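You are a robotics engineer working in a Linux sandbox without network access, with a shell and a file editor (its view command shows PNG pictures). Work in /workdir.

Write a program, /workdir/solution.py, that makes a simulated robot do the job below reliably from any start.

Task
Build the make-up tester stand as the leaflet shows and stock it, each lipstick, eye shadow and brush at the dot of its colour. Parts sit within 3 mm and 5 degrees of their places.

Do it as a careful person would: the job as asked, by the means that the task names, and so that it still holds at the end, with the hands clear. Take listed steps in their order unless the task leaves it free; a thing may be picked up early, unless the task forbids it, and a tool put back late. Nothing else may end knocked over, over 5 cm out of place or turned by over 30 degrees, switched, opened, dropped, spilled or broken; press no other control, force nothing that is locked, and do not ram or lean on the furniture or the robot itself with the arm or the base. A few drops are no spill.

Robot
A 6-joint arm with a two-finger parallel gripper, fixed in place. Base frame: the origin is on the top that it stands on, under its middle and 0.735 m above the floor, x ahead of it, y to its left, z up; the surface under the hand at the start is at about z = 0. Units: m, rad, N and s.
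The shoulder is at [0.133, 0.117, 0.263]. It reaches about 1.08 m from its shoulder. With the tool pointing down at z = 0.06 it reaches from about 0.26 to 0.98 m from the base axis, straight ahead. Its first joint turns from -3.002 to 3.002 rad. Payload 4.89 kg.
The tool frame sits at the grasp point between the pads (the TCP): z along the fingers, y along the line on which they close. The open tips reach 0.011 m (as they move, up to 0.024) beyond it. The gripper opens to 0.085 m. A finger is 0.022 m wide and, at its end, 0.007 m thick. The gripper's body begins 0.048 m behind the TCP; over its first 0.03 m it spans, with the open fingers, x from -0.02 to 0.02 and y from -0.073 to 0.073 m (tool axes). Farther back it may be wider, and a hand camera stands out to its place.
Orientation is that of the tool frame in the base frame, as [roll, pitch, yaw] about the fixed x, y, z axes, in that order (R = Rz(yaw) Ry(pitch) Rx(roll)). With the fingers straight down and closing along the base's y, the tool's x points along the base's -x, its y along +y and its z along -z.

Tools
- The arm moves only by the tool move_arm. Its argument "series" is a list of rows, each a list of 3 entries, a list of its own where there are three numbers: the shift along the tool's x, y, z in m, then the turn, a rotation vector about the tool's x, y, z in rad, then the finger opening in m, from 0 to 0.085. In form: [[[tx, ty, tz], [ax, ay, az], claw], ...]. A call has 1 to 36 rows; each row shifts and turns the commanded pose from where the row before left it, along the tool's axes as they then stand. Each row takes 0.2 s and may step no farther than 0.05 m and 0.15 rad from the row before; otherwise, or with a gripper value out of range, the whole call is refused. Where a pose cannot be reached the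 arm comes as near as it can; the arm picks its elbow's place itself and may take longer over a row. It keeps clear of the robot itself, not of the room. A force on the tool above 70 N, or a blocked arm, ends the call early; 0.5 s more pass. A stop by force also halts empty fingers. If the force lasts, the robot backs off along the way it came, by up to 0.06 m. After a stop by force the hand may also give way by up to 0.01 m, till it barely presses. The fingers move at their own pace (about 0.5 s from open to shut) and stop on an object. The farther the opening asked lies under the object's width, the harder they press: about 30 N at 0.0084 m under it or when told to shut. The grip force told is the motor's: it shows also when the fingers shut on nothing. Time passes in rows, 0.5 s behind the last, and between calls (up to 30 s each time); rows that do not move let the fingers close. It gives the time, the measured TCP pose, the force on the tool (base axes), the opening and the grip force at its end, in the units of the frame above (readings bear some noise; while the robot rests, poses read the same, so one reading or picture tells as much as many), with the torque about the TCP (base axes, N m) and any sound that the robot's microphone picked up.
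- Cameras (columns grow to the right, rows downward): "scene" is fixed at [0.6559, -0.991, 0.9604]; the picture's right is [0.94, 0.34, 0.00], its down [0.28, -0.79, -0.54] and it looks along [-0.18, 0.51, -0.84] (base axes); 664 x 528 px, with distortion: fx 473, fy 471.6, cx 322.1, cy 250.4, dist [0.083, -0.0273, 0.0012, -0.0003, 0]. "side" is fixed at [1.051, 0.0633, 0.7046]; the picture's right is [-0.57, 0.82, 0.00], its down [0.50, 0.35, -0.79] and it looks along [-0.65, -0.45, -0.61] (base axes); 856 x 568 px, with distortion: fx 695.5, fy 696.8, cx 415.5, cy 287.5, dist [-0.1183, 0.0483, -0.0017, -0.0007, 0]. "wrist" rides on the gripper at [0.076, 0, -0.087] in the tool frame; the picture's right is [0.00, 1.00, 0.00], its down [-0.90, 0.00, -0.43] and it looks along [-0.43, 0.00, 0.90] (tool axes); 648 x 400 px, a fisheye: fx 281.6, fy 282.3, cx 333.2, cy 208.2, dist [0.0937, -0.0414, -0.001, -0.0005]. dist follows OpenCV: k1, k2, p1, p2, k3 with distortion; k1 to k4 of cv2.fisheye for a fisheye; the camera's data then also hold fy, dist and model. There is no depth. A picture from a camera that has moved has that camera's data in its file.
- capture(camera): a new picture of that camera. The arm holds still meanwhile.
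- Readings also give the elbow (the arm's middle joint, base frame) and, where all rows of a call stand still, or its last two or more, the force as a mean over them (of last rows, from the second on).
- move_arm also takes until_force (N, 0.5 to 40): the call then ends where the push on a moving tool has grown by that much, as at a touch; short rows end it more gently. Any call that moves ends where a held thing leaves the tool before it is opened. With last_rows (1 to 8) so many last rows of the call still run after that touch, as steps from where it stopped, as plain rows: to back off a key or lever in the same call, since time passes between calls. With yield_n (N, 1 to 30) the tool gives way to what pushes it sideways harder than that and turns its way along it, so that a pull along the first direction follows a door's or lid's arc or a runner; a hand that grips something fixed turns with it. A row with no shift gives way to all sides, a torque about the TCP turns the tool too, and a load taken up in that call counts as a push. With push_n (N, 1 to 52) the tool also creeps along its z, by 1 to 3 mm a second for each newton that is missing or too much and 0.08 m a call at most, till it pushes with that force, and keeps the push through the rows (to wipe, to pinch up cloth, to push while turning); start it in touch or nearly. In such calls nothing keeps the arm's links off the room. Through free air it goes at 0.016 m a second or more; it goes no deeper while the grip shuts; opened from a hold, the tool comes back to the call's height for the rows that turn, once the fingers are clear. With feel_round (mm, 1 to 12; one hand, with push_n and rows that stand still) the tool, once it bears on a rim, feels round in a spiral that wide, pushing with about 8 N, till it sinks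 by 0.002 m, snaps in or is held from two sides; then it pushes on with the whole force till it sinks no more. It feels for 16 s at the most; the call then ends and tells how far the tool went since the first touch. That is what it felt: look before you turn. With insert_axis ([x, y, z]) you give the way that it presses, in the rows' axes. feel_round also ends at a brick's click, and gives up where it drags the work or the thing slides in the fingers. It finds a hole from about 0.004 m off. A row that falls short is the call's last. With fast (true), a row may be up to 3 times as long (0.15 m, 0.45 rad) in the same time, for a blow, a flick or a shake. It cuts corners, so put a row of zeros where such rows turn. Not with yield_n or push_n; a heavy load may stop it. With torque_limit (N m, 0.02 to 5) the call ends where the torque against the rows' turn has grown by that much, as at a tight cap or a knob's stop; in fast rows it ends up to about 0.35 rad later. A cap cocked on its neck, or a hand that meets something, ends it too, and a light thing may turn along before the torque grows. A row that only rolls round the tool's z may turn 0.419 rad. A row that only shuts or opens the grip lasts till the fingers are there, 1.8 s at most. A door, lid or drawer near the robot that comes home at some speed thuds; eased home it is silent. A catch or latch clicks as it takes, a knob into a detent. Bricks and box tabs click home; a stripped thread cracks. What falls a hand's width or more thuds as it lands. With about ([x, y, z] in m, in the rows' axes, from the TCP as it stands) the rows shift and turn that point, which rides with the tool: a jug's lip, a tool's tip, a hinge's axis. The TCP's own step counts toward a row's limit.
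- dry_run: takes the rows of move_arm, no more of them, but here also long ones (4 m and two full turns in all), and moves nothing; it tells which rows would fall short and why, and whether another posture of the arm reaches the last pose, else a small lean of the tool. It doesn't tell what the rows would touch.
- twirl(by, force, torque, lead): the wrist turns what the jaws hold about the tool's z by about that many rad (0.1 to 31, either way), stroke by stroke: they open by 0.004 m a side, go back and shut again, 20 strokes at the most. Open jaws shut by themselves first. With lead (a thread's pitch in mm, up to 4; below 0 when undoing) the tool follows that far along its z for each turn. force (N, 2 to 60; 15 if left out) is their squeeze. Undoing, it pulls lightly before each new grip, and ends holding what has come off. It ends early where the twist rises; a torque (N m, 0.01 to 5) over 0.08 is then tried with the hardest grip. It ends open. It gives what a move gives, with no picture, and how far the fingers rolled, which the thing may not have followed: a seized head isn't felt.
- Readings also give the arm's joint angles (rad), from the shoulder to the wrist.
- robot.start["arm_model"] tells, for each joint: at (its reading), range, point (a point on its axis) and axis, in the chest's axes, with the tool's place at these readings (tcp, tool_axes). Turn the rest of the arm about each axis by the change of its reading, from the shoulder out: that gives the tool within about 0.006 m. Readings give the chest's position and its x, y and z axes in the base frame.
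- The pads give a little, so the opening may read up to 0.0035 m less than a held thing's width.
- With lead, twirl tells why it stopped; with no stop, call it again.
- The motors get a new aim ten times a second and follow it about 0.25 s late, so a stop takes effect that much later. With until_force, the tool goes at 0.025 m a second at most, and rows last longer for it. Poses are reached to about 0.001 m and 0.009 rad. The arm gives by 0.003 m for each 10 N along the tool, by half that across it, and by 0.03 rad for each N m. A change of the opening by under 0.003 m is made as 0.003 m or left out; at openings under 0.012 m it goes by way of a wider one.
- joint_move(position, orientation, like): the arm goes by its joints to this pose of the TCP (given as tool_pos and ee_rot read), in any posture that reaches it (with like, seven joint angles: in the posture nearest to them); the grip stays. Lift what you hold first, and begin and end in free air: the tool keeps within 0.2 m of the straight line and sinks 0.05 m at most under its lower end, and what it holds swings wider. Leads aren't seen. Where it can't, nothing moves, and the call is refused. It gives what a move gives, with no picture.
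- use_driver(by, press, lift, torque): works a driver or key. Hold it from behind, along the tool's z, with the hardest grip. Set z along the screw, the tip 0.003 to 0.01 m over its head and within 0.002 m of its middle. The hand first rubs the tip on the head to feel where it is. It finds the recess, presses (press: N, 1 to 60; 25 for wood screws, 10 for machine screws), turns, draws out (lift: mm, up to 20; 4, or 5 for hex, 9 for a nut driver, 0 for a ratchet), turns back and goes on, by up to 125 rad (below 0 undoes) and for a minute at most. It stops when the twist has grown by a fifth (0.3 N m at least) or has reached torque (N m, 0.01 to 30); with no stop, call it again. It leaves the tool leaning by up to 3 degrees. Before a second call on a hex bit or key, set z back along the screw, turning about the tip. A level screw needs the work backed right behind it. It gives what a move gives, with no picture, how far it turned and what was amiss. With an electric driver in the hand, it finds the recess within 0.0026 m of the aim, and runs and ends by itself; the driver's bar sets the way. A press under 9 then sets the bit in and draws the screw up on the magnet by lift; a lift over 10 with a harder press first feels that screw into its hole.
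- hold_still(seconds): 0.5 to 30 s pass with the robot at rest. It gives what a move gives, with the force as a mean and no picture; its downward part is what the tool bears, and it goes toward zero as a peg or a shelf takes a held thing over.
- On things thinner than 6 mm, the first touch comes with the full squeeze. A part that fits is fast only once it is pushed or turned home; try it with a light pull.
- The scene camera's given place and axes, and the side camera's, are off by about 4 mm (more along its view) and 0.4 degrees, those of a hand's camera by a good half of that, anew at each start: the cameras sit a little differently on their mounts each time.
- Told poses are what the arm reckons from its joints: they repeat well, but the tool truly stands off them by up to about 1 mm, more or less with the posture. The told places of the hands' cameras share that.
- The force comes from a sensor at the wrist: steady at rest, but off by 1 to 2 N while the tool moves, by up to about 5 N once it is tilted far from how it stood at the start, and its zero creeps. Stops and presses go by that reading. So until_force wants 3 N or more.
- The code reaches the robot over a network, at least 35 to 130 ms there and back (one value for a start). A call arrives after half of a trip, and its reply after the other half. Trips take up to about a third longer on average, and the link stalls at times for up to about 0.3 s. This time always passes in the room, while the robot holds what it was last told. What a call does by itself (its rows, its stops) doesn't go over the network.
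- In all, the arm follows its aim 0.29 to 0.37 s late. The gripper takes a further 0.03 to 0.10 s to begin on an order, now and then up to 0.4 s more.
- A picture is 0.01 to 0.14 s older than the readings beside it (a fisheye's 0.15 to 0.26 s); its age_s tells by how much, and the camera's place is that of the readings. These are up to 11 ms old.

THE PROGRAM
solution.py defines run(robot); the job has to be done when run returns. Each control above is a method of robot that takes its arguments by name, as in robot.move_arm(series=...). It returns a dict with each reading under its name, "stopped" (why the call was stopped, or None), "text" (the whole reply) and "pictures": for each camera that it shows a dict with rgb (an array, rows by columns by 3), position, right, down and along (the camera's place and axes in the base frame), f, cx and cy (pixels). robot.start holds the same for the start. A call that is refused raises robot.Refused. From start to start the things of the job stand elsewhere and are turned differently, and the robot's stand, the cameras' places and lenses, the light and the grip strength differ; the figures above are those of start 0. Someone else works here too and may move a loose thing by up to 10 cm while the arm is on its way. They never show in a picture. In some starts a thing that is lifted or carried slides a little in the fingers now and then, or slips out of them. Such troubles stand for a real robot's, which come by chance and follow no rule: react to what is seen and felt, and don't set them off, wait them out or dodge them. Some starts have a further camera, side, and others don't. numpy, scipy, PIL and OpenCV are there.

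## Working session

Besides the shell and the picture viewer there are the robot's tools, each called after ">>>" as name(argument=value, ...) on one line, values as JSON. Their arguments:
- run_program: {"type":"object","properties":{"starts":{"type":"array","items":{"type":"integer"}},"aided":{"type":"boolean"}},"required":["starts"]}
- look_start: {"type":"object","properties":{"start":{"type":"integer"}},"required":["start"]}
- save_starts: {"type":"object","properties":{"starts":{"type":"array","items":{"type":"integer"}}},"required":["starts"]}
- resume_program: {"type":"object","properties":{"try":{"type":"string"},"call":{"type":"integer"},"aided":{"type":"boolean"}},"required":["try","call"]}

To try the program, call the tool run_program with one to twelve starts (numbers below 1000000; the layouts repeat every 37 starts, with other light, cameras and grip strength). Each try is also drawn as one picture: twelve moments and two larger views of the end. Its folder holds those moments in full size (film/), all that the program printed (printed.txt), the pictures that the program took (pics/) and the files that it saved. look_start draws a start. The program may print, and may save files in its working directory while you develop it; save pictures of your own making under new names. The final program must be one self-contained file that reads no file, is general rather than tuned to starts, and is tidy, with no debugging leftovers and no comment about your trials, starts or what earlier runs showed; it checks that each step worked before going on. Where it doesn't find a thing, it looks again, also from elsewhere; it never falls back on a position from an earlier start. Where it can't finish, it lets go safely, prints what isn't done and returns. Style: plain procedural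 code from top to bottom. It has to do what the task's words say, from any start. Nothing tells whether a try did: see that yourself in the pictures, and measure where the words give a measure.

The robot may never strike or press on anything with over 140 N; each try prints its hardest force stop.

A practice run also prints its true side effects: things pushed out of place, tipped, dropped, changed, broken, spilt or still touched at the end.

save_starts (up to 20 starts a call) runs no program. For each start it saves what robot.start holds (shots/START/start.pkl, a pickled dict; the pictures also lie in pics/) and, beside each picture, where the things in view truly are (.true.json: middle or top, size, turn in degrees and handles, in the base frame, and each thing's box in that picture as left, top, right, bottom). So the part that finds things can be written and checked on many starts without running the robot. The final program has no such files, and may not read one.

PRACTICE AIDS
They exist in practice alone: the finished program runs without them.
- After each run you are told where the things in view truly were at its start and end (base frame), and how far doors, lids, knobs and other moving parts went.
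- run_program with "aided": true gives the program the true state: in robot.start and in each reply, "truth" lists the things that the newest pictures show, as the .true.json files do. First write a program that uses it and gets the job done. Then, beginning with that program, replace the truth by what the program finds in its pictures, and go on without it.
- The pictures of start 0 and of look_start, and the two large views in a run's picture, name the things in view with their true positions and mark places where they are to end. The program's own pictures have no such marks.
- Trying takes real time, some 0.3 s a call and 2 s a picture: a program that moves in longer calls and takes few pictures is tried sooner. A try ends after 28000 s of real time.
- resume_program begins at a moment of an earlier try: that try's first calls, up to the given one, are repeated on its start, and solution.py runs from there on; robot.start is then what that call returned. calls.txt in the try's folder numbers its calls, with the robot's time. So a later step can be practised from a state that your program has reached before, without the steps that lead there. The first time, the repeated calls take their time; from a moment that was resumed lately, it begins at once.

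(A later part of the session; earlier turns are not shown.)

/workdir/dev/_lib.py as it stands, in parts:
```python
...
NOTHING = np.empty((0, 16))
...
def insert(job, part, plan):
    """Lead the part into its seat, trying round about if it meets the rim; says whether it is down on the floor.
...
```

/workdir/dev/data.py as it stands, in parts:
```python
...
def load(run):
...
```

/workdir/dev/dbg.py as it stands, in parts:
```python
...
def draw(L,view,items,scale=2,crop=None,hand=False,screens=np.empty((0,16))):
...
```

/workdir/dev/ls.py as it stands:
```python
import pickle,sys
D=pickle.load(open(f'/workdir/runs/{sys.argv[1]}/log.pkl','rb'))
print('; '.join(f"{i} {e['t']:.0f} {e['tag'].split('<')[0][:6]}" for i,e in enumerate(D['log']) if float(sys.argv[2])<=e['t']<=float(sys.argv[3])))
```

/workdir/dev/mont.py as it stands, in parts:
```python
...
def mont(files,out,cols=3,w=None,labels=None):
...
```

View /workdir/v/a.png

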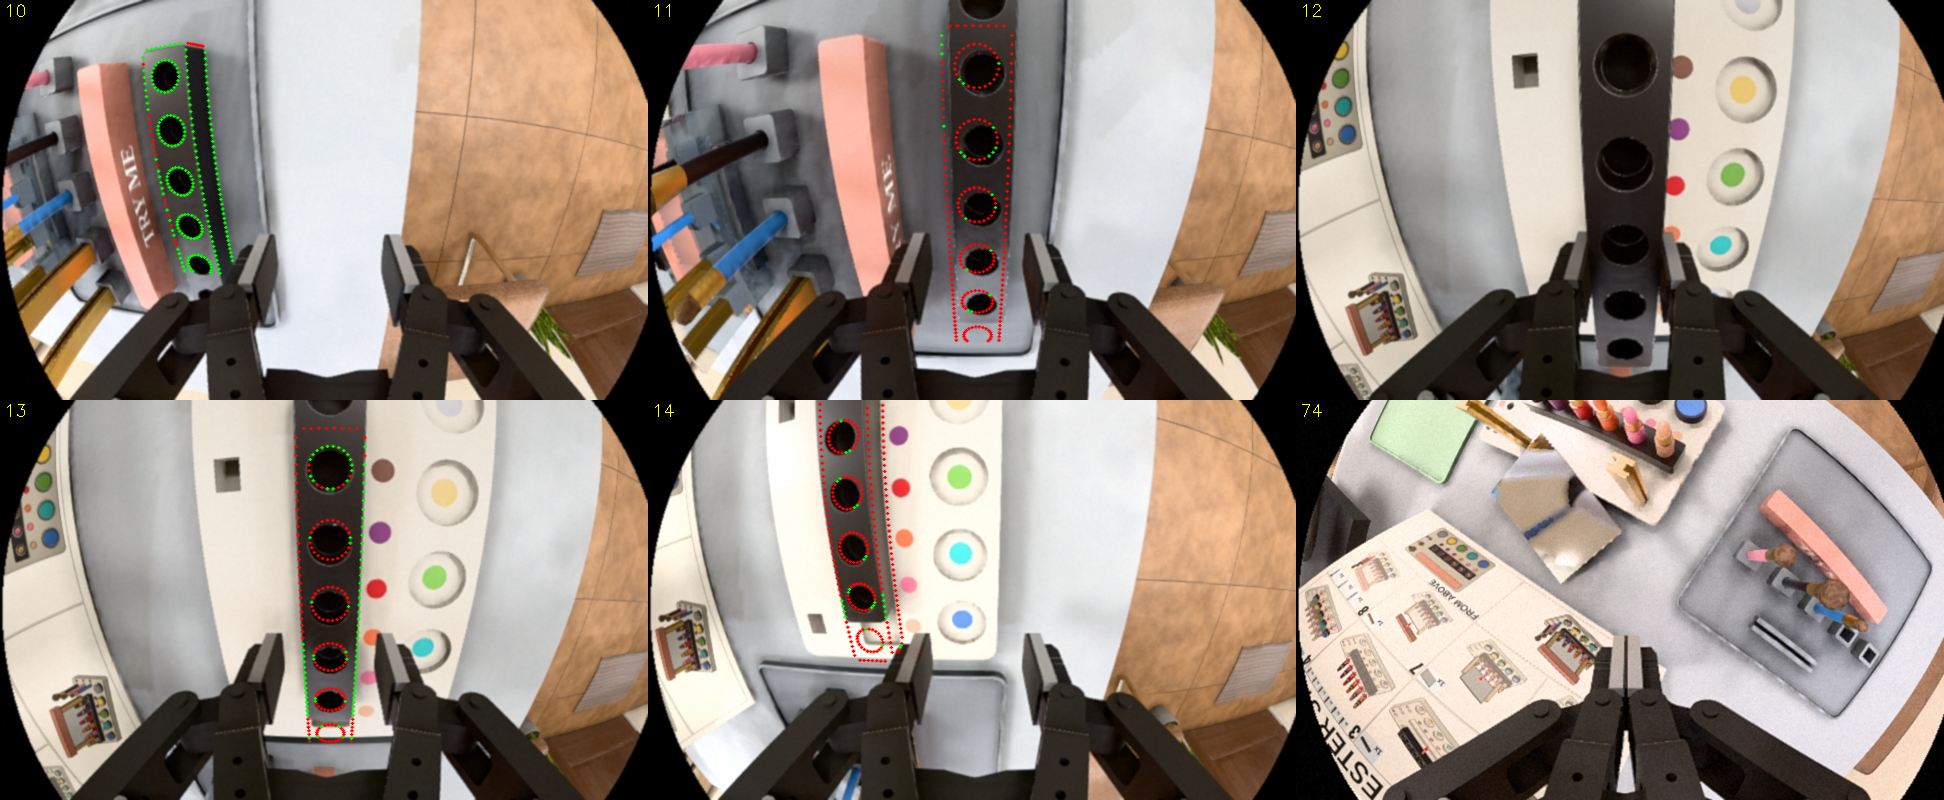

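```bash
cd /workdir; awk '$1>660 && $1<770' runs/020_start72/notes.txt | grep -vE "slide|confirm" | awk 'NR<16 || /touch|sits/' | cut -c1-170; echo; awk '$1>650 && $1<770' runs/020_start78/notes.txt | grep -vE "slide|confirm" | awk 'NR<20 || /touch|sits/' | cut -c1-170; python3 dev/ls.py 020_start72 660 770;  python3 dev/ls.py 020_start78 650 770
```

```text
 663.9 grip None [0.3375, 0.1288, -0.531] 0.0227 26.1 [0.4, -0.4, 0.4]
 665.7 lifted 0.0227 -1.8
 677.4 hold [-0.01, 0.06, 0.0, 0.0, 0.01, 0.03, 0.8, 0.34] [-2.53, -0.43, 1.85, 0.0, 5.06, 0.12, 0.46, 0.2]
 677.4 host base [0.1528, -0.0672, -0.0085] [-0.0, 0.0, -0.1275] 0.9786 0.1571
 677.4 host left post [0.0, 0.0, 0.0] [0.0, 0.0, 0.0] 0.0 0.0
 677.4 host right post [-0.0722, -0.0027, 0.0054] [-0.077, -0.057, -0.0245] 0.4475 0.199
 681.9 touch 4 True [0.0114, 1.1535, 11.8638] [0.5, -0.8, 0.7] [0.09, 0.05, -0.01]
 686.9 touch 4 True [-0.3702, 0.708, 11.6442] [0.5, -0.5, 0.6] [0.11, -0.02, -0.02]
 688.7 hold [-0.01, 0.06, 0.01, -0.0, 0.03, 0.02, 0.77, 0.33] [-0.36, 0.11, 0.23, 0.0, 0.68, -0.0, 0.84, 0.36]
 688.7 host base [-0.1786, -0.1539, -0.0021] [0.0, 0.0, -0.0397] 1.0 0.0833
 688.7 host left post [0.0, 0.0, 0.0] [0.0, 0.0, 0.0] 0.0 0.0
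 688.7 host right post [0.0, 0.0, 0.0] [0.0, 0.0, 0.0] 0.0 0.0
 692.5 touch 4 True [0.2699, 0.3738, 11.7364] [0.5, -0.9, 0.6] [0.11, 0.0, -0.02]
 697.5 touch 4 False [-0.3614, 0.5929, 11.5571] [0.5, -0.4, 2.7] [0.08, 0.1, -0.04]
 699.3 hold [-0.03, 0.03, 0.02, -0.0, 0.03, 0.11, 0.63, 0.27] [-0.64, 0.11, 0.42, 0.0, 1.24, 0.03, 0.86, 0.37]
 703.1 touch 4 True [-0.7975, 0.4347, 11.5974] [0.2, -0.5, -0.1] [0.05, 0.01, -0.03]
 708.0 touch 4 True [0.0791, 0.5315, 11.5582] [0.6, -0.5, 0.6] [0.11, 0.05, -0.02]
 713.7 touch 4 True [-0.5759, 0.0223, 11.2044] [0.7, -0.5, 0.4] [0.07, 0.06, -0.03]
 718.6 touch 4 True [0.1452, 0.6519, 11.402] [0.4, -0.2, 0.0] [0.06, -0.05, -0.02]
 724.3 touch 4 True [-0.1035, 0.5904, 11.4079] [0.4, -0.4, 0.8] [0.01, 0.13, -0.03]
 729.3 touch 4 False [-0.4233, -0.626, 11.4685] [0.2, -0.7, 2.4] [0.05, -0.04, -0.05]
 734.9 touch 4 True [0.0192, 0.455, 11.414] [0.2, -0.5, 0.8] [0.05, 0.03, -0.03]
 739.9 touch 4 False [-0.0125, 0.3953, 11.2681] [0.2, -0.6, 1.5] [0.07, 0.06, -0.03]
 745.6 touch 4 True [-0.5588, -0.1615, 11.1755] [0.1, -0.8, 0.7] [0.1, -0.02, -0.04]
 750.6 touch 4 False [0.1729, 0.464, 11.0574] [0.3, -0.6, 1.1] [0.07, 0.06, -0.02]
 756.7 touch 4 True [-0.1283, 0.5868, -0.7838] [0.6, -0.2, 0.8] [0.05, 0.05, -0.02]
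 762.5 sits? header [-0.2849, -0.1991, -0.3742] 0.1819 0.7946 0.7478 0.5346

 655.0 grip None [-0.4985, -0.2615, -0.5181] 0.0228 34.6 [-0.1, 0.3, 0.1]
 657.0 lifted 0.0228 -1.6
 668.2 hold [0.02, -0.22, -0.02, -0.0, -0.03, -0.03, 0.8, 0.32] [-1.23, -0.55, 0.9, 0.0, 2.44, 0.09, 0.53, 0.23]
 668.2 host base [-0.1125, -0.1035, -0.0061] [0.0, 0.0001, -0.1224] 0.9845 0.2222
 668.2 host left post [0.0, 0.0, 0.0] [0.0, 0.0, 0.0] 0.0 0.0
 668.2 host right post [-0.1602, 0.0189, 0.0094] [-0.0692, -0.0309, -0.2691] 0.6674 0.3152
 673.0 touch 4 True [0.3418, -0.3176, 12.2195] [0.2, -0.1, 0.0] [0.01, 0.1, 0.01]
 678.2 touch 4 True [-0.1876, -0.0312, 11.9611] [-0.1, -0.1, 0.5] [0.03, -0.06, 0.02]
 680.1 hold [0.01, -0.19, -0.01, -0.0, -0.01, 0.05, 0.74, 0.3] [-1.11, -0.52, 0.81, 0.0, 2.2, 0.07, 0.53, 0.23]
 680.1 host base [0.0811, -0.157, -0.0027] [0.0, 0.0, 0.1243] 0.9565 0.1719
 680.1 host left post [0.0, 0.0, 0.0] [0.0, 0.0, 0.0] 0.0 0.0
 680.1 host right post [0.0, 0.0, 0.0] [0.0, 0.0, 0.0] 0.0 0.0
 684.1 touch 4 True [-0.1244, 0.0727, 12.1691] [0.0, -0.2, 0.4] [0.04, -0.08, 0.02]
 689.7 touch 4 True [0.3627, -0.2524, 11.9682] [0.1, -0.4, 0.7] [0.06, 0.01, 0.02]
 691.7 hold [0.01, -0.2, -0.01, -0.0, -0.02, 0.03, 0.76, 0.31] [-1.19, -0.56, 0.85, 0.0, 2.33, 0.09, 0.58, 0.25]
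 691.7 host base [0.1785, 0.0285, 0.0013] [-0.0, 0.0, 0.0047] 0.9522 0.1686
 691.7 host left post [0.0, 0.0, 0.0] [0.0, 0.0, 0.0] 0.0 0.0
 691.7 host right post [0.0, 0.0, 0.0] [0.0, 0.0, 0.0] 0.0 0.0
 695.7 touch 4 True [-0.3917, 0.4415, 11.768] [-0.3, -0.2, 1.0] [0.04, -0.11, 0.02]
 700.9 touch 4 True [-0.0823, 0.2604, 11.8243] [0.1, -0.4, 0.8] [0.05, 0.06, 0.01]
 706.9 touch 4 True [-0.196, -0.1396, 11.9724] [0.1, 0.0, 0.8] [0.01, -0.1, 0.01]
 712.1 touch 4 True [-0.2456, -0.12, 12.4751] [0.0, -0.4, -1.0] [0.06, -0.01, 0.01]
 718.1 touch 4 True [0.7741, 0.1427, 11.8271] [0.5, -0.3, 0.9] [0.03, 0.05, -0.02]
 723.6 touch 4 True [-0.0896, 0.1675, 11.886] [-0.6, -0.4, -0.8] [0.08, -0.09, 0.0]
 729.6 touch 4 True [0.1281, 0.0799, 12.6014] [0.0, 0.3, -0.4] [-0.02, -0.05, 0.01]
 734.8 touch 4 True [0.3155, 0.2271, 12.0561] [0.2, -0.3, 0.2] [0.07, -0.01, 0.01]
 740.8 touch 4 True [-0.188, 0.4008, 12.1016] [-0.3, -0.4, -0.9] [0.08, -0.03, 0.02]
 746.0 touch 4 True [-0.1818, -0.3004, 12.7756] [0.1, -0.2, -0.9] [0.03, 0.01, 0.01]
 752.5 touch 4 True [-0.4723, -0.2645, 0.0048] [0.7, 0.1, 0.7] [-0.02, -0.08, 0.01]
 758.6 sits? header [-0.1288, 0.1454, 0.127] 0.1243 0.8948 0.8646 0.6305
93 672 aim; 94 674 aim; 95 677 aim; 96 689 insert; 97 699 insert; 98 710 insert; 99 720 insert; 100 731 insert; 101 742 insert; 102 752 insert; 103 760 put_in; 104 762 side_v
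90 663 aim; 91 666 aim; 92 668 aim; 93 680 insert; 94 692 insert; 95 703 insert; 96 714 insert; 97 726 insert; 98 737 insert; 99 748 insert; 100 756 put_in; 101 759 side_v
```

```bash
cd /workdir; awk '$1>640 && $1<666' runs/020_start72/notes.txt | cut -c1-200; awk '$1>630 && $1<657' runs/020_start78/notes.txt | cut -c1-200; cat > /tmp/v.py <<'E'
import sys; sys.path.insert(0,'/workdir/dev')
from data import *
ims=[]
for run,ii in (('020_start72',(91,92,95)),('020_start78',(88,89,92))):
  job,D,V=load(run); t=[x for x in job.things if x.name=='header'][0]
  for i in ii:
    e=D['log'][i]; n=D['log'][i+1]
    pose=e['hand']@n['hold'] if e['load'] else D['log'][ii[1]+1]['poses']['header']
    v=V[i]; v.load=NOTHING
    ims.append(draw(L,v,[(t.shape,pose)],1.0))
mont(ims,'/workdir/v/a.png',3)
E
python3 /tmp/v.py
```

```text
 642.4 host base [-0.2007, -0.4623, -0.0006] [0.0, 0.0, 0.0986] 0.723 0.0904
 642.4 host left post [0.0032, 0.0144, -0.0004] [-0.2095, -0.1065, 0.0808] 0.6778 0.221
 642.4 host right post [0.0878, -0.402, 0.0002] [-0.19, 0.0447, -0.1743] 0.8289 0.6026
 642.4 sits? mirror [-0.0583, 0.0686, -0.5037] 0.1741 0.3 0.6595 0.3346
 642.4 ===== header
 650.4 confirm header [-0.2883, -0.0248, -0.0002] 0.6997 0.9765 0.4854
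 654.7 confirm header [-0.2779, 10.0516, -0.0] 0.8247 0.9405 0.7453
 654.7 confirm header [0.0441, -0.6573, -0.5945] 0.723 0.9471 0.5812
 657.1 confirm header [-0.0807, 0.8052, 0.0002] 0.7767 0.9432 0.783
 657.1 confirm header [0.004, 0.0996, 0.0314] 0.715 0.9366 0.585
 657.1 plan header 0.7807 0.0 [-20.0, 0.0, 29.1861] 0.037 at [396.0125, -804.6137, 4.5602] [-0.0009, 0.0011]
 663.9 grip None [0.3375, 0.1288, -0.531] 0.0227 26.1 [0.4, -0.4, 0.4]
 665.7 lifted 0.0227 -1.8
 634.9 host base [0.1996, 0.1581, -0.0057] [0.0, 0.0, 0.0277] 0.9397 0.1272
 634.9 host left post [-0.0977, 0.1161, -0.0041] [-0.1921, -0.0923, 0.2695] 0.6819 0.2322
 634.9 host right post [-0.0111, -0.303, -0.0208] [-0.1641, 0.1769, 0.0685] 0.8042 0.5385
 634.9 sits? mirror [-0.1489, 0.1148, -0.4279] 0.1951 0.3 0.8757 0.4507
 634.9 ===== header
 642.3 confirm header [-1.0929, -1.1506, -0.0002] 0.787 1.0 0.4211
 645.3 confirm header [-0.0619, 5.0465, -0.0004] 0.8563 0.9535 0.7736
 645.3 confirm header [0.1054, -0.9461, -0.8196] 0.8296 0.9752 0.5668
 647.7 confirm header [-0.1581, 1.4122, -0.0001] 0.8518 0.9745 0.809
 647.7 confirm header [0.0025, 0.0493, 0.0265] 0.8177 0.9737 0.5659
 647.7 plan header 0.7993 0.0 [-20.0, 0.0, 29.1861] 0.037 at [415.5679, -811.3978, 4.3789] [-0.0006, 0.0008]
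 655.0 grip None [-0.4985, -0.2615, -0.5181] 0.0228 34.6 [-0.1, 0.3, 0.1]
```

View /workdir/v/a.png

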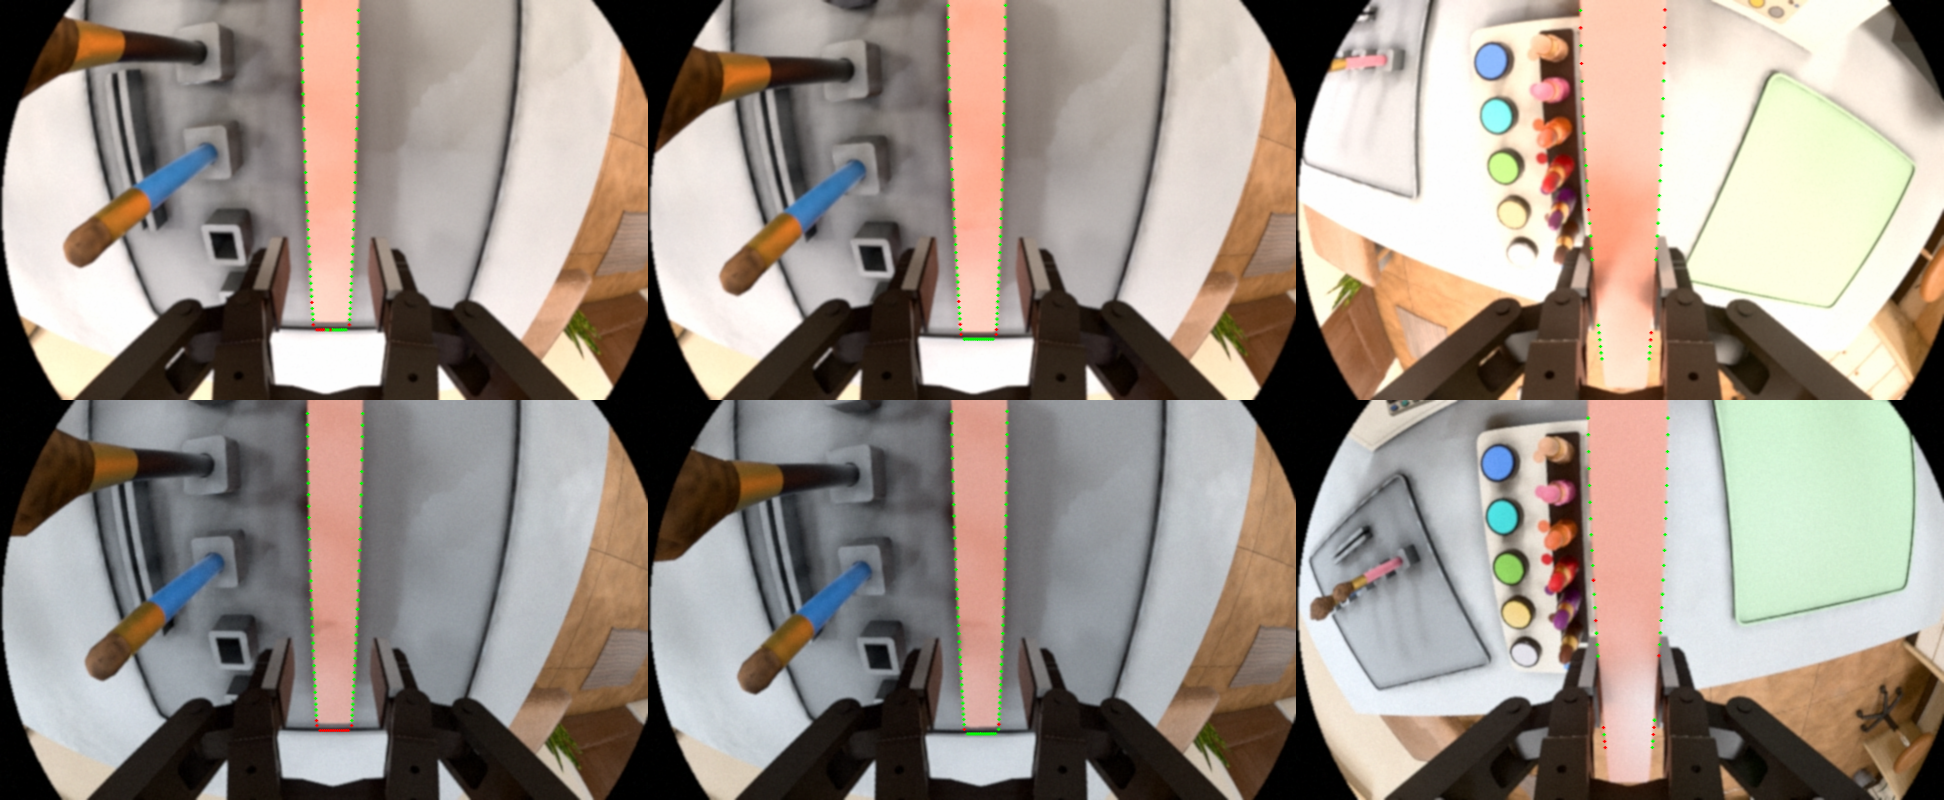

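```bash
cd /workdir; ls; wc -l src/*.py; ls runs | tail -30; cat dev/build.sh; cat dev/edit.py
```

```text
dev
pics
runs
shots
solution.py
src
start0
v
    83 src/a_head.py
   101 src/b_blocks.py
   153 src/b_shapes.py
   103 src/c_things.py
   204 src/d_camera.py
   104 src/e_arm.py
   159 src/f_find.py
   169 src/g_plan.py
   289 src/h_look.py
   111 src/i_grip.py
   378 src/j_work.py
    77 src/k_leaflet.py
    13 src/y_start.py
    75 src/z_run.py
  2019 total
017_start57
017_start58
017_start59
018_start60
018_start61
018_start62
018_start63
018_start64
018_start65
018_start66
018_start67
018_start68
018_start69
018_start70
018_start71
019_start61
019_start64
019_start71
020_start72
020_start73
020_start74
020_start75
020_start76
020_start77
020_start78
020_start79
020_start80
020_start81
020_start82
020_start83
#!/bin/bash
# usage: dev/build.sh [experiment file]
cd /workdir; cat src/*.py dev/hooks.py $1 > solution.py; python3 -c "import ast;ast.parse(open('solution.py').read())"
def sub(path, old, new, count=1):
    path='/workdir/'+path; s=open(path).read(); assert old in s, (path, old[:70]); open(path,'w').write(s.replace(old,new) if count==0 else s.replace(old,new,count))
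def cut(path, a, b, new=''):
    path='/workdir/'+path; s=open(path).read(); i=s.index(a); j=s.index(b,i) if b else len(s); open(path,'w').write(s[:i]+new+s[j:])
```

```bash
cd /workdir; cat src/a_head.py src/b_blocks.py src/b_shapes.py src/c_things.py
```

```text
"""Build the make-up tester stand and stock it.

The steps follow the leaflet: riser, lipsticks, eye shadows, posts, mirror, header, brushes.
Every part is found in the hand camera's pictures, looked at again just before it is gripped,
measured in the fingers, felt into its seat and then looked at once more.

Lengths are in metres, except in the tables of shapes, which are in millimetres.
A pose is a 4 x 4 matrix in the robot's base frame. A part's origin is the middle of its foot.
"""
from itertools import groupby, islice, permutations, product
from types import SimpleNamespace

import cv2
import numpy as np
from scipy.optimize import least_squares, linear_sum_assignment
from scipy.spatial.transform import Rotation

MM = 0.001
X, Y, Z = np.eye(3)


# ------------------------------------------------------------------ geometry

def turn(vector):
    return cv2.Rodrigues(np.array(vector, float))[0]


def turn_of(matrix):
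    return Rotation.from_matrix(matrix).as_rotvec()


def pose_of(position=(0, 0, 0), axes=np.eye(3)):
    pose = np.eye(4)
    pose[:3, :3] = axes
    pose[:3, 3] = position
    return pose


def upright(x, y, z, yaw=0.0):
    return pose_of((x, y, z), turn(Z * yaw))


def shifted(pose, shift):
    return pose_of(pose[:3, 3] + shift, pose[:3, :3])


def inverse(pose):
    return pose_of(-pose[:3, 3] @ pose[:3, :3], pose[:3, :3].T)


def carried(pose, points):
    return np.asarray(points) @ pose[:3, :3].T + pose[:3, 3]


def yaw_of(pose):
    return np.arctan2(pose[1, 0], pose[0, 0])


def is_upright(pose):
    return pose[2, 2] > 0.95


def length(vectors):
    return np.linalg.norm(vectors, axis=-1)


def unit(vectors):
    return vectors / np.maximum(length(vectors), 1e-12)[..., None]


def wrapped(angle, period=2 * np.pi):
    return (angle + period / 2) % period - period / 2


def angle_between(a, b):
    return np.arccos(np.clip(unit(a) @ unit(b), -1, 1))


def circle(count):
    """Unit vectors all round the z axis."""
    angles = (np.arange(count) + 0.5) * 2 * np.pi / count
    return np.stack([np.cos(angles), np.sin(angles), 0 * angles], 1)

# ------------------------------------------------------------------ blocks
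# A block is [middle, nine numbers of its axes, half sizes, radius of the edges along its z].

NOTHING = np.empty((0, 16))


def block(x, y, z, radius=0.0):
    """A block from its spans in millimetres; a single number stands for a span about zero."""
    spans = np.array([(-s / 2, s / 2) if np.isscalar(s) else sorted(s) for s in (x, y, z)], float) * MM
    return np.r_[spans.mean(1), np.eye(3).ravel(), np.ptp(spans, axis=1) / 2, radius * MM]


def rod(width, z):
    return block(width, width, z, width / 2)


def block_parts(blocks):
    """Middle, axes, the half sizes without the rounding, and the radius."""
    axes = blocks[..., 3:12].reshape(blocks.shape[:-1] + (3, 3))
    return blocks[..., :3], axes, blocks[..., 12:15] - blocks[..., 15:] * (1, 1, 0), blocks[..., 15:]


def placed(pose, blocks):
    """Blocks carried to a pose, or to each of many poses."""
    pose, blocks = np.asarray(pose)[..., None, :, :], np.asarray(blocks)
    middles = (pose[..., :3, :3] @ blocks[:, :3, None])[..., 0] + pose[..., :3, 3]
    axes = (pose[..., :3, :3] @ block_parts(blocks)[1]).reshape(middles.shape[:-1] + (9,))
    return np.concatenate([middles, axes, np.broadcast_to(blocks[:, 12:], middles.shape[:-1] + (4,))], -1)


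def extent(blocks, ways):
    """How far blocks reach out from their middles in some directions."""
    _, axes, core, radius = block_parts(blocks)
    local = np.abs(ways @ axes)
    return (local * core[..., None, :]).sum(-1) + radius * np.hypot(local[..., 0], local[..., 1])


def bottom_of(blocks):
    return (blocks[:, 2] - extent(blocks, Z[None])[:, 0]).min()


def nearest_in(blocks, points):
    middle, axes, core, radius = block_parts(blocks)
    local = ((points - middle)[..., None, :] @ axes)[..., 0, :]
    inside = np.clip(local, -core, core)
    over = (local - inside) * (1, 1, 0)
    return middle + (axes @ (inside + unit(over) * np.minimum(length(over)[..., None], radius))[..., None])[..., 0]


def block_points(blocks, step):
    """Points all over the faces of some blocks."""
    points = []
    for b in blocks:
        spans = [np.linspace(-h, h, int(np.ceil(2 * h / step)) + 1) for h in b[12:15]]
        grid = np.stack(np.meshgrid(*spans), -1).reshape(-1, 3)
        grid = grid[(np.abs(grid) > b[12:15] - 1e-9).any(1)]
        points.append(nearest_in(b, b[:3] + grid @ block_parts(b)[1].T))
    return np.vstack(points)


def clearance(first, second, most=0.03):
    """For each of several sets of blocks, its least distance from the blocks of the second; negative if they meet."""
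    apart_boxes = (np.abs(first[..., :, None, :3] - second[..., None, :, :3])
                   - extent(first, np.eye(3))[..., :, None, :] - extent(second, np.eye(3))[..., None, :, :])
    which, i, j = np.nonzero(apart_boxes.max(-1) < most)
    a, b = first[which, i], second[j] if second.ndim == 2 else second[which, j]
    sides_a, sides_b = (block_parts(s)[1].swapaxes(1, 2) for s in (a, b))
    ways, on_a = [sides_a, sides_b, np.cross(sides_a[:, :, None], sides_b[:, None]).reshape(-1, 9, 3)], a[:, :3]
    for _ in range(3):
        on_b = nearest_in(b, on_a)
        on_a = nearest_in(a, on_b)
        ways.append((on_a - on_b)[:, None])
    ways = np.concatenate(ways, 1)
    ways = np.where(length(ways)[..., None] > 1e-6, unit(ways), Z)
    gaps = np.abs(np.einsum("pwi,pi->pw", ways, a[:, :3] - b[:, :3])) - extent(a, ways) - extent(b, ways)
    least = np.full(len(first), most)
    np.minimum.at(least, which, gaps.max(1, initial=-1))
    return least


def hidden_by(blocks, points, eye, grow=0.0):
    """Which points lie in or behind some blocks as seen from the eye."""
    blocks, hidden, ways = np.reshape(blocks, (-1, 16)), np.zeros(len(points), bool), eye - points
    share = np.clip(((blocks[:, :3] - eye) @ -ways.T) / (ways ** 2).sum(1), 0, 1)
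    miss = ((blocks[:, :3] - eye) ** 2).sum(1)[:, None] + share * (share * (ways ** 2).sum(1)
                                                                   + 2 * (blocks[:, :3] - eye) @ ways.T)
    i, j = np.nonzero(miss < (length(blocks[:, 12:15])[:, None] + 0.002) ** 2)
    middle, axes, core, _ = block_parts(blocks[i])
    start, way = (((v[:, None] @ axes)[:, 0]) for v in (points[j] - middle, ways[j]))
    way[np.abs(way) < 1e-9] = 1e-9
    half = blocks[i, 12:15] + grow
    enter, leave = np.sort([(-half - start) / way, (half - start) / way], 0)
    flat = (way[:, :2] ** 2).sum(1)
    near = -(start * way)[:, :2].sum(1) / flat
    chord = np.sqrt(np.maximum(near ** 2 - ((start[:, :2] ** 2).sum(1) - half[:, 0] ** 2) / flat, 0))
    is_round = core[:, :2].max(1) < 1e-9
    enter[is_round, :2], leave[is_round, :2] = (near - chord)[is_round, None], (near + chord)[is_round, None]
    hidden[j[np.maximum(enter.max(1), 0) < np.minimum(leave.min(1), 1)]] = True
    return hidden



# ------------------------------------------------------------------ shapes
# An edge point is [place, direction, normal of one face, normal of the other face].

def line_edge(a, b, face, other, step=3.0):
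    a, b = np.array(a, float), np.array(b, float)
    count = max(2, int(length(b - a) / step))
    share = (np.arange(count)[:, None] + 0.75) / (count + 0.5)
    return np.hstack([(a + share * (b - a)) * MM, np.tile(np.r_[unit(b - a), face, other], (count, 1))])


def ring_edge(x, y, z, radius, face=Z, outward=False, count=20):
    out = circle(count)
    faces = np.tile(face, (count, 1)) * 1.0
    return np.hstack([(out * radius + (x, y, z)) * MM, np.cross(Z, out), faces, out if outward else faces])


def rim_edge(corners, z, step=3.0, face=Z):
    """The outline of a figure on a level face."""
    pairs = zip(corners, corners[1:] + corners[:1])
    return np.vstack([line_edge((*a, z), (*b, z), face, face, step) for a, b in pairs])


def rectangle(x, y, long, wide):
    return [(x + i * long / 2, y + j * wide / 2) for i, j in ((-1, -1), (1, -1), (1, 1), (-1, 1))]


def box_edges(long, wide, high, step=4.0, least=8):
    half, middle, edges = np.array([long, wide, high]) / 2, Z * high / 2, []
    for along, first, second in ((X, Y, Z), (Y, Z, X), (Z, X, Y)):
        reach = along * (half - 1.0)
        for i in (-1, 1):
            for j in (-1, 1):
                at = middle + (i * first + j * second) * half
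                edges.append(line_edge(at - reach, at + reach, i * first, j * second,
                                       min(step, 2 * length(reach) / least)))
    return np.vstack(edges)


def shape_of(blocks, edges, profile=(), balls=(), opaque=None):
    """A round thing's profile holds stretches of (height, radius), its balls are (height, radius, half length).

    The opaque blocks hide the shape's own edges.
    """
    return SimpleNamespace(blocks=np.array(blocks), edges=np.vstack(edges), profile=profile, balls=np.array(balls) * MM,
                           opaque=np.array(blocks if opaque is None else opaque))


# The base, seen from its front: x to the right, y to the back.
BASE_TOP = 22.5
WELL_FLOOR = 16.5
ROW_X = -22.0
RISER_HOLES = [-82.5 + 33 * i for i in range(6)]
WELLS = [(-102.0 + 51 * i, -56.0) for i in range(5)]
LIPSTICK_DOTS = [(ROW_X + x, -19.0) for x in RISER_HOLES]
POST_HOLES = [(ROW_X - 82, 63.0), (ROW_X + 82, 63.0)]
BRUSH_HOLES = [(110.0, -10.0), (110.0, 26.0), (110.0, 62.0)]
BRUSH_DOTS = [(125.5, y) for _, y in BRUSH_HOLES]


def base_shape():
    edges = [ring_edge(x, y, BASE_TOP, 6.1) for x, y in LIPSTICK_DOTS]
    edges += [ring_edge(x, y, WELL_FLOOR, 7.8) for x, y in WELLS[:4]]
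    edges += [ring_edge(x, y, BASE_TOP, 4.8) for x, y in BRUSH_DOTS]
    edges += [ring_edge(x, y, BASE_TOP, 5.4) for x, y in BRUSH_HOLES]
    edges += [rim_edge(rectangle(x, y, 18.2, 14), BASE_TOP, 2.0) for x, y in POST_HOLES]
    return shape_of([block(270, 164, (0, BASE_TOP), 10)], edges, opaque=NOTHING)


def riser_shape():
    edges = [ring_edge(x, 0, 27.5, 9.5, count=24) for x in RISER_HOLES] + [box_edges(200, 30, 27.2)]
    return shape_of([block(200, 30, (0, 28))], edges)


def lipstick_shape():
    edges = [ring_edge(0, 0, 0, 8.7, -Z, True), ring_edge(0, 0, 40.3, 8.7, Z, True),
             ring_edge(0, 0, 40.3, 7.2, 0 * Z, True), ring_edge(0, 0, 52.4, 7.2, Z, True),
             ring_edge(0, 0, 52.4, 5.8, 0 * Z, True)]
    profile = [[(1, 8.7), (39, 8.7)], [(41, 7.2), (52, 7.2)], [(53, 5.8), (61, 5.8)]]
    case = [rod(18, (0, 40)), rod(14.6, (40, 52.5))]
    return shape_of(case + [rod(12, (52.5, 68)), rod(7, (68, 72))], edges, profile, [(61.5, 5.8, 10.1)],
                    case + [rod(12, (52.5, 65))])


def shadow_shape():
    edges = [ring_edge(0, 0, 0, 18, -Z, True, 36), ring_edge(0, 0, 17.2, 18, Z, True, 48),
             ring_edge(0, 0, 17.6, 15.2, count=48)]
    return shape_of([rod(36, (0, 18))], edges, [[(1, 18), (16.5, 18)]])


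def post_shape():
    side = [(9, -6.8), (9, -2.8), (4, -2.8), (4, 2.8), (9, 2.8), (9, 6.8)]
    edges = [rim_edge(side + [(-x, -y) for x, y in side], 134.7, 1.0)]
    for i, j in product((-1, 1), (-1, 1)):
        edges += [line_edge((9 * i, 6.8 * j, 2), (9 * i, 6.8 * j, 132), X * i, Y * j, 4.0),
                  line_edge((9 * i, 2.8 * j, 0), (9 * i, 6.8 * j, 0), -Z, X * i, 1.0),
                  line_edge((0, 6.8 * j, 0), (9 * i, 6.8 * j, 0), -Z, Y * j, 2.0)]
    return shape_of([block(18, 14, (0, 135))], edges)


def mirror_shape():
    return shape_of([block(154, 4, (0, 103))], [box_edges(154, 3.6, 103)])


def header_shape():
    sockets = [rim_edge(rectangle(x, 0, 18.6, 14.4), 0, 2.0, -Z) for x in (-82, 82)]
    return shape_of([block(200, 23, (0, 31))], [box_edges(200, 23, 30.8, 5.0, 14)] + sockets)


def brush_shape(ferrule, head, half, tall):
    """A handle, a ferrule that widens to this width, and a head of this width and half length."""
    edges = [ring_edge(0, 0, 0, 5.1, -Z, True, 16), ring_edge(0, 0, 81.2, 5.1, 0 * Z, True, 16),
             ring_edge(0, 0, 101.5, ferrule / 2, 0 * Z, True, 16)]
    profile = [[(1, 5.1), (80, 5.1)], [(82, 5.1), (100.5, ferrule / 2)],
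               [(102.5, ferrule / 2 + 0.2), (tall - half - 3, 0.465 * head)]]
    stem = [rod(10.3, (0, 84)), rod(ferrule, (84, 102))]
    return shape_of(stem + [rod(0.75 * head, (102, tall)), rod(head, (107, tall - 6))], edges, profile,
                    [(tall - half, head / 2, half)], stem + [rod(0.8 * head, (tall - 1.6 * half, tall - 0.4 * half))])


HOLDERS = {"post": [block(28, 28, (-4, 21))], "brush": [rod(34, (-4, 21))], "mirror": [block(110, 20, (-4, 18))]}


def tip_reach(gap):
    """How far the finger tips stand out beyond the TCP at this opening."""
    return 0.011 + np.sqrt(0.0575 ** 2 - (gap / 2 - 0.0055) ** 2) - 0.044


def hand_blocks(gap):
    """The hand in the tool frame. The two pads come first."""
    side, tip = gap / 2 / MM, tip_reach(gap) / MM
    knuckle = 64 + 0.25 * side
    blocks = [block(22, (s * side, s * (side + 7.5)), (tip - 37.5, tip)) for s in (-1, 1)]
    for s in (-1, 1):
        blocks += [block(15, (s * (side + 5), s * (side + 13)), (tip - 38, tip - 16)),
                   block(27, (s * (side + 1), s * (side + 31)), (tip - 56, tip - 37)),
                   block(38, (s * (0.5 * side + 6), s * (0.5 * (side + 31 + knuckle))), (tip - 72, tip - 50))]
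    return np.array(blocks + [block(40, 2 * knuckle, (-98, -58)), block(40, 56, (-60, -48)), rod(82, (-298, -86)),
                              block((36, 98), 30, (-127, -84)), block((-60, -36), 38, (-127, -80))])


# The leaflet's frame lies in its sheet: x along the lower edge, z up the sheet, y to its back.
LEAFLET_LEAN = pose_of(axes=turn(-X * np.radians(30)))


def leaflet_shape():
    def frame(x0, x1, z0, z1):
        corners = [(x0, 0, z0), (x1, 0, z0), (x1, 0, z1), (x0, 0, z1)]
        return [line_edge(a, b, -Y, -Y, 6.0) for a, b in zip(corners, corners[1:] + corners[:1])]

    edges = frame(-210, 210, 3, 303) + frame(45, 159, 14, 80) + frame(51, 134, 67, 77) + frame(51, 134, 45, 58)
    foot = placed(inverse(LEAFLET_LEAN), [block(422, (2, 200), (0, 4))])
    return shape_of([block(422, (0, 4), (0, 305)), foot[0]], edges, opaque=NOTHING)


# ------------------------------------------------------------------ the things of the job

LIPSTICK_COLOURS = {"beige": [(222, 178, 128), (242, 196, 168)], "pink": [(234, 144, 148), (244, 168, 180)],
                    "orange": [(236, 136, 88), (250, 162, 140)], "red": [(202, 62, 45), (238, 80, 78)],
                    "purple": [(140, 84, 112), (195, 90, 164)], "brown": [(122, 90, 60), (172, 108, 80)]}
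SHADOW_COLOURS = {"blue": (150, 186, 246), "teal": (125, 243, 238), "green": (190, 243, 140),
                  "yellow": (248, 228, 178), "grey": (243, 236, 232)}
BRUSH_COLOURS = {"eye": (64, 106, 160), "blush": (214, 134, 150), "bronzer": (40, 33, 29)}
BRUSH_SIZES = {"eye": (10, 10.4, 6.4, 114.5), "blush": (12.4, 17.6, 10, 125), "bronzer": (14.4, 24.6, 14, 134)}
HOLE, GOLD, HAIR = (11, 5, 4), (140, 98, 43), (148, 110, 85)
SALMON, PAPER = (240, 182, 168), (240, 234, 218)
DARK_LINE = None
BARS = ("riser", "header")


def spots(colour, width, points):
    """Points of a thing that show a colour, in patches of about this width."""
    return SimpleNamespace(colour=colour, width=width * MM, points=np.array(points, float).reshape(-1, 3) * MM)


def on_axis(*heights):
    return [(0, 0, z) for z in heights]


def resting(shape, axes):
    """The pose in which a shape lies on the ground at the origin when it is turned like this."""
    return pose_of(-Z * bottom_of(placed(pose_of(axes=axes), shape.blocks)), axes)


def make_thing(name, kind, shape, looks, period, falls=(), seat=None):
    """The period is the turn about its z axis that leaves the thing the same; 0 for a round thing."""
    return SimpleNamespace(name=name, kind=kind, shape=shape, looks=looks, period=period, seat=seat,
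                           rests=[np.eye(4)] + [resting(shape, axes) for axes in falls],
                           points=block_points(shape.blocks, 0.007), pose=None, last=None, holder=NOTHING,
                           members=[], shades=None, failed_grips=[], lost=False, done=False, seen=False)


def make_leaflet():
    discs = [(80, 115, 175), (60, 155, 140), (110, 155, 60), (222, 182, 62)]
    looks = [spots(c, 15, (59 + 21.5 * i, 0, 24)) for i, c in enumerate(discs)]
    looks += [spots((218, 145, 112), 12, [(x, 0, 72) for x in (58, 80, 105, 128)]),
              spots((85, 70, 55), 14, [(-70, 0, 237), (-40, 0, 231), (55, 0, 51), (130, 0, 51)]),
              spots((125, 122, 112), 25, [(x, 0, 286) for x in range(-185, 135, 40)]),
              spots(PAPER, 200, [(x, 0, z) for x in (-180, -20, 20, 185) for z in (25, 70)]
                    + [(x, 0, 300) for x in (-190, -100, 0, 100, 190)])]
    leaflet = make_thing("leaflet", "leaflet", leaflet_shape(), looks, 2 * np.pi)
    leaflet.rests = [LEAFLET_LEAN]
    return leaflet


def make_base():
    wells = [(135, 175, 235), (110, 228, 222), (178, 225, 125), (244, 215, 150)]
    dots = [(240, 205, 175), (246, 175, 185), (248, 165, 120), (240, 115, 110), (180, 115, 175), (175, 130, 105)]
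    looks = [spots(c, 15, (*at, WELL_FLOOR)) for c, at in zip(wells, WELLS)]
    looks += [spots(c, 12, (*at, BASE_TOP)) for c, at in zip(dots, LIPSTICK_DOTS)]
    looks += [spots((125, 118, 105), 14, [(*at, BASE_TOP) for at in POST_HOLES + BRUSH_HOLES]),
              spots(PAPER, 200, [(x, y, BASE_TOP) for x in (-128, 90) for y in (-30, 40, 74)])]
    return make_thing("base", "base", base_shape(), looks, 2 * np.pi)


def make_stand(base, built):
    """The base with some parts built on it, as one thing."""
    stand = make_base()
    stand.members = [base] + built
    for part in built:
        stand.shape.edges = np.vstack([stand.shape.edges, part.shape.edges + np.r_[part.seat[:3, 3], np.zeros(9)]])
        stand.shape.opaque = np.vstack([stand.shape.opaque, placed(part.seat, part.shape.opaque)])
        for i, at in enumerate(WELLS[:4]):
            if length(part.seat[:2, 3] / MM - at) < 1:
                stand.looks[i] = spots(part.looks[0].colour, 30, carried(part.seat, part.looks[0].points) / MM)
    return stand


def make_parts():
    """The parts in the leaflet's order, each with its seat in the base's frame."""
    def seat(at, height):
        return upright(at[0] * MM, at[1] * MM, height * MM)

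    side, face = turn(Y * np.pi / 2), turn(X * np.pi / 2)
    looks = [spots(HOLE, 19, [(x + dx, 0, 26) for x in np.roll(RISER_HOLES, 3) for dx in (0, -3, 3)])]
    parts = [make_thing("riser", "riser", riser_shape(), looks, np.pi, [face, side], seat((ROW_X, 8), 16.8))]
    for (name, (case, stick)), x in zip(LIPSTICK_COLOURS.items(), RISER_HOLES):
        looks = [spots(case, 17, on_axis(20, 5, 12, 28, 35)), spots(stick, 12, on_axis(56, 60, 64, 69))]
        parts.append(make_thing(name + " lipstick", "lipstick", lipstick_shape(), looks, 0, [side],
                                seat((ROW_X + x, 8), 30)))
    for (name, colour), at in zip(SHADOW_COLOURS.items(), WELLS):
        looks = [spots(colour, 30, np.vstack([np.zeros(3), circle(6) * 11]) + Z * 18),
                 spots(DARK_LINE, 4, circle(12) * 16.7 + Z * 16)]
        parts.append(make_thing(name + " eye shadow", "shadow", shadow_shape(), looks, 0, seat=seat(at, 17)))
    for name, at in zip(("left post", "right post"), POST_HOLES):
        looks = [spots(GOLD, 18, on_axis(80, 32, 45, 60, 95, 110, 122, 130))]
        parts.append(make_thing(name, "post", post_shape(), looks, np.pi, [side, face], seat(at, 4.8)))
    parts.append(make_thing("mirror", "mirror", mirror_shape(), [], np.pi, seat=seat((ROW_X, 63), BASE_TOP)))
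    looks = [spots(SALMON, 22, [(0, 0, 16)] + [(x, y, z) for x in (-93, -60, -25, 25, 60, 93)
                                               for y, z in ((-7, 10), (7, 10), (0, 25))])]
    parts.append(make_thing("header", "header", header_shape(), looks, np.pi, [face, side], seat((ROW_X, 63), 128.3)))
    for (name, colour), at in zip(BRUSH_COLOURS.items(), BRUSH_HOLES):
        _, head, _, tall = size = BRUSH_SIZES[name]
        looks = [spots(colour, 11, on_axis(55, 30, 42, 66, 76)), spots(HAIR, head, on_axis(106, tall - 7))]
        parts.append(make_thing(name + " brush", "brush", brush_shape(*size), looks, 0, [side], seat(at, 5)))
    return parts
```

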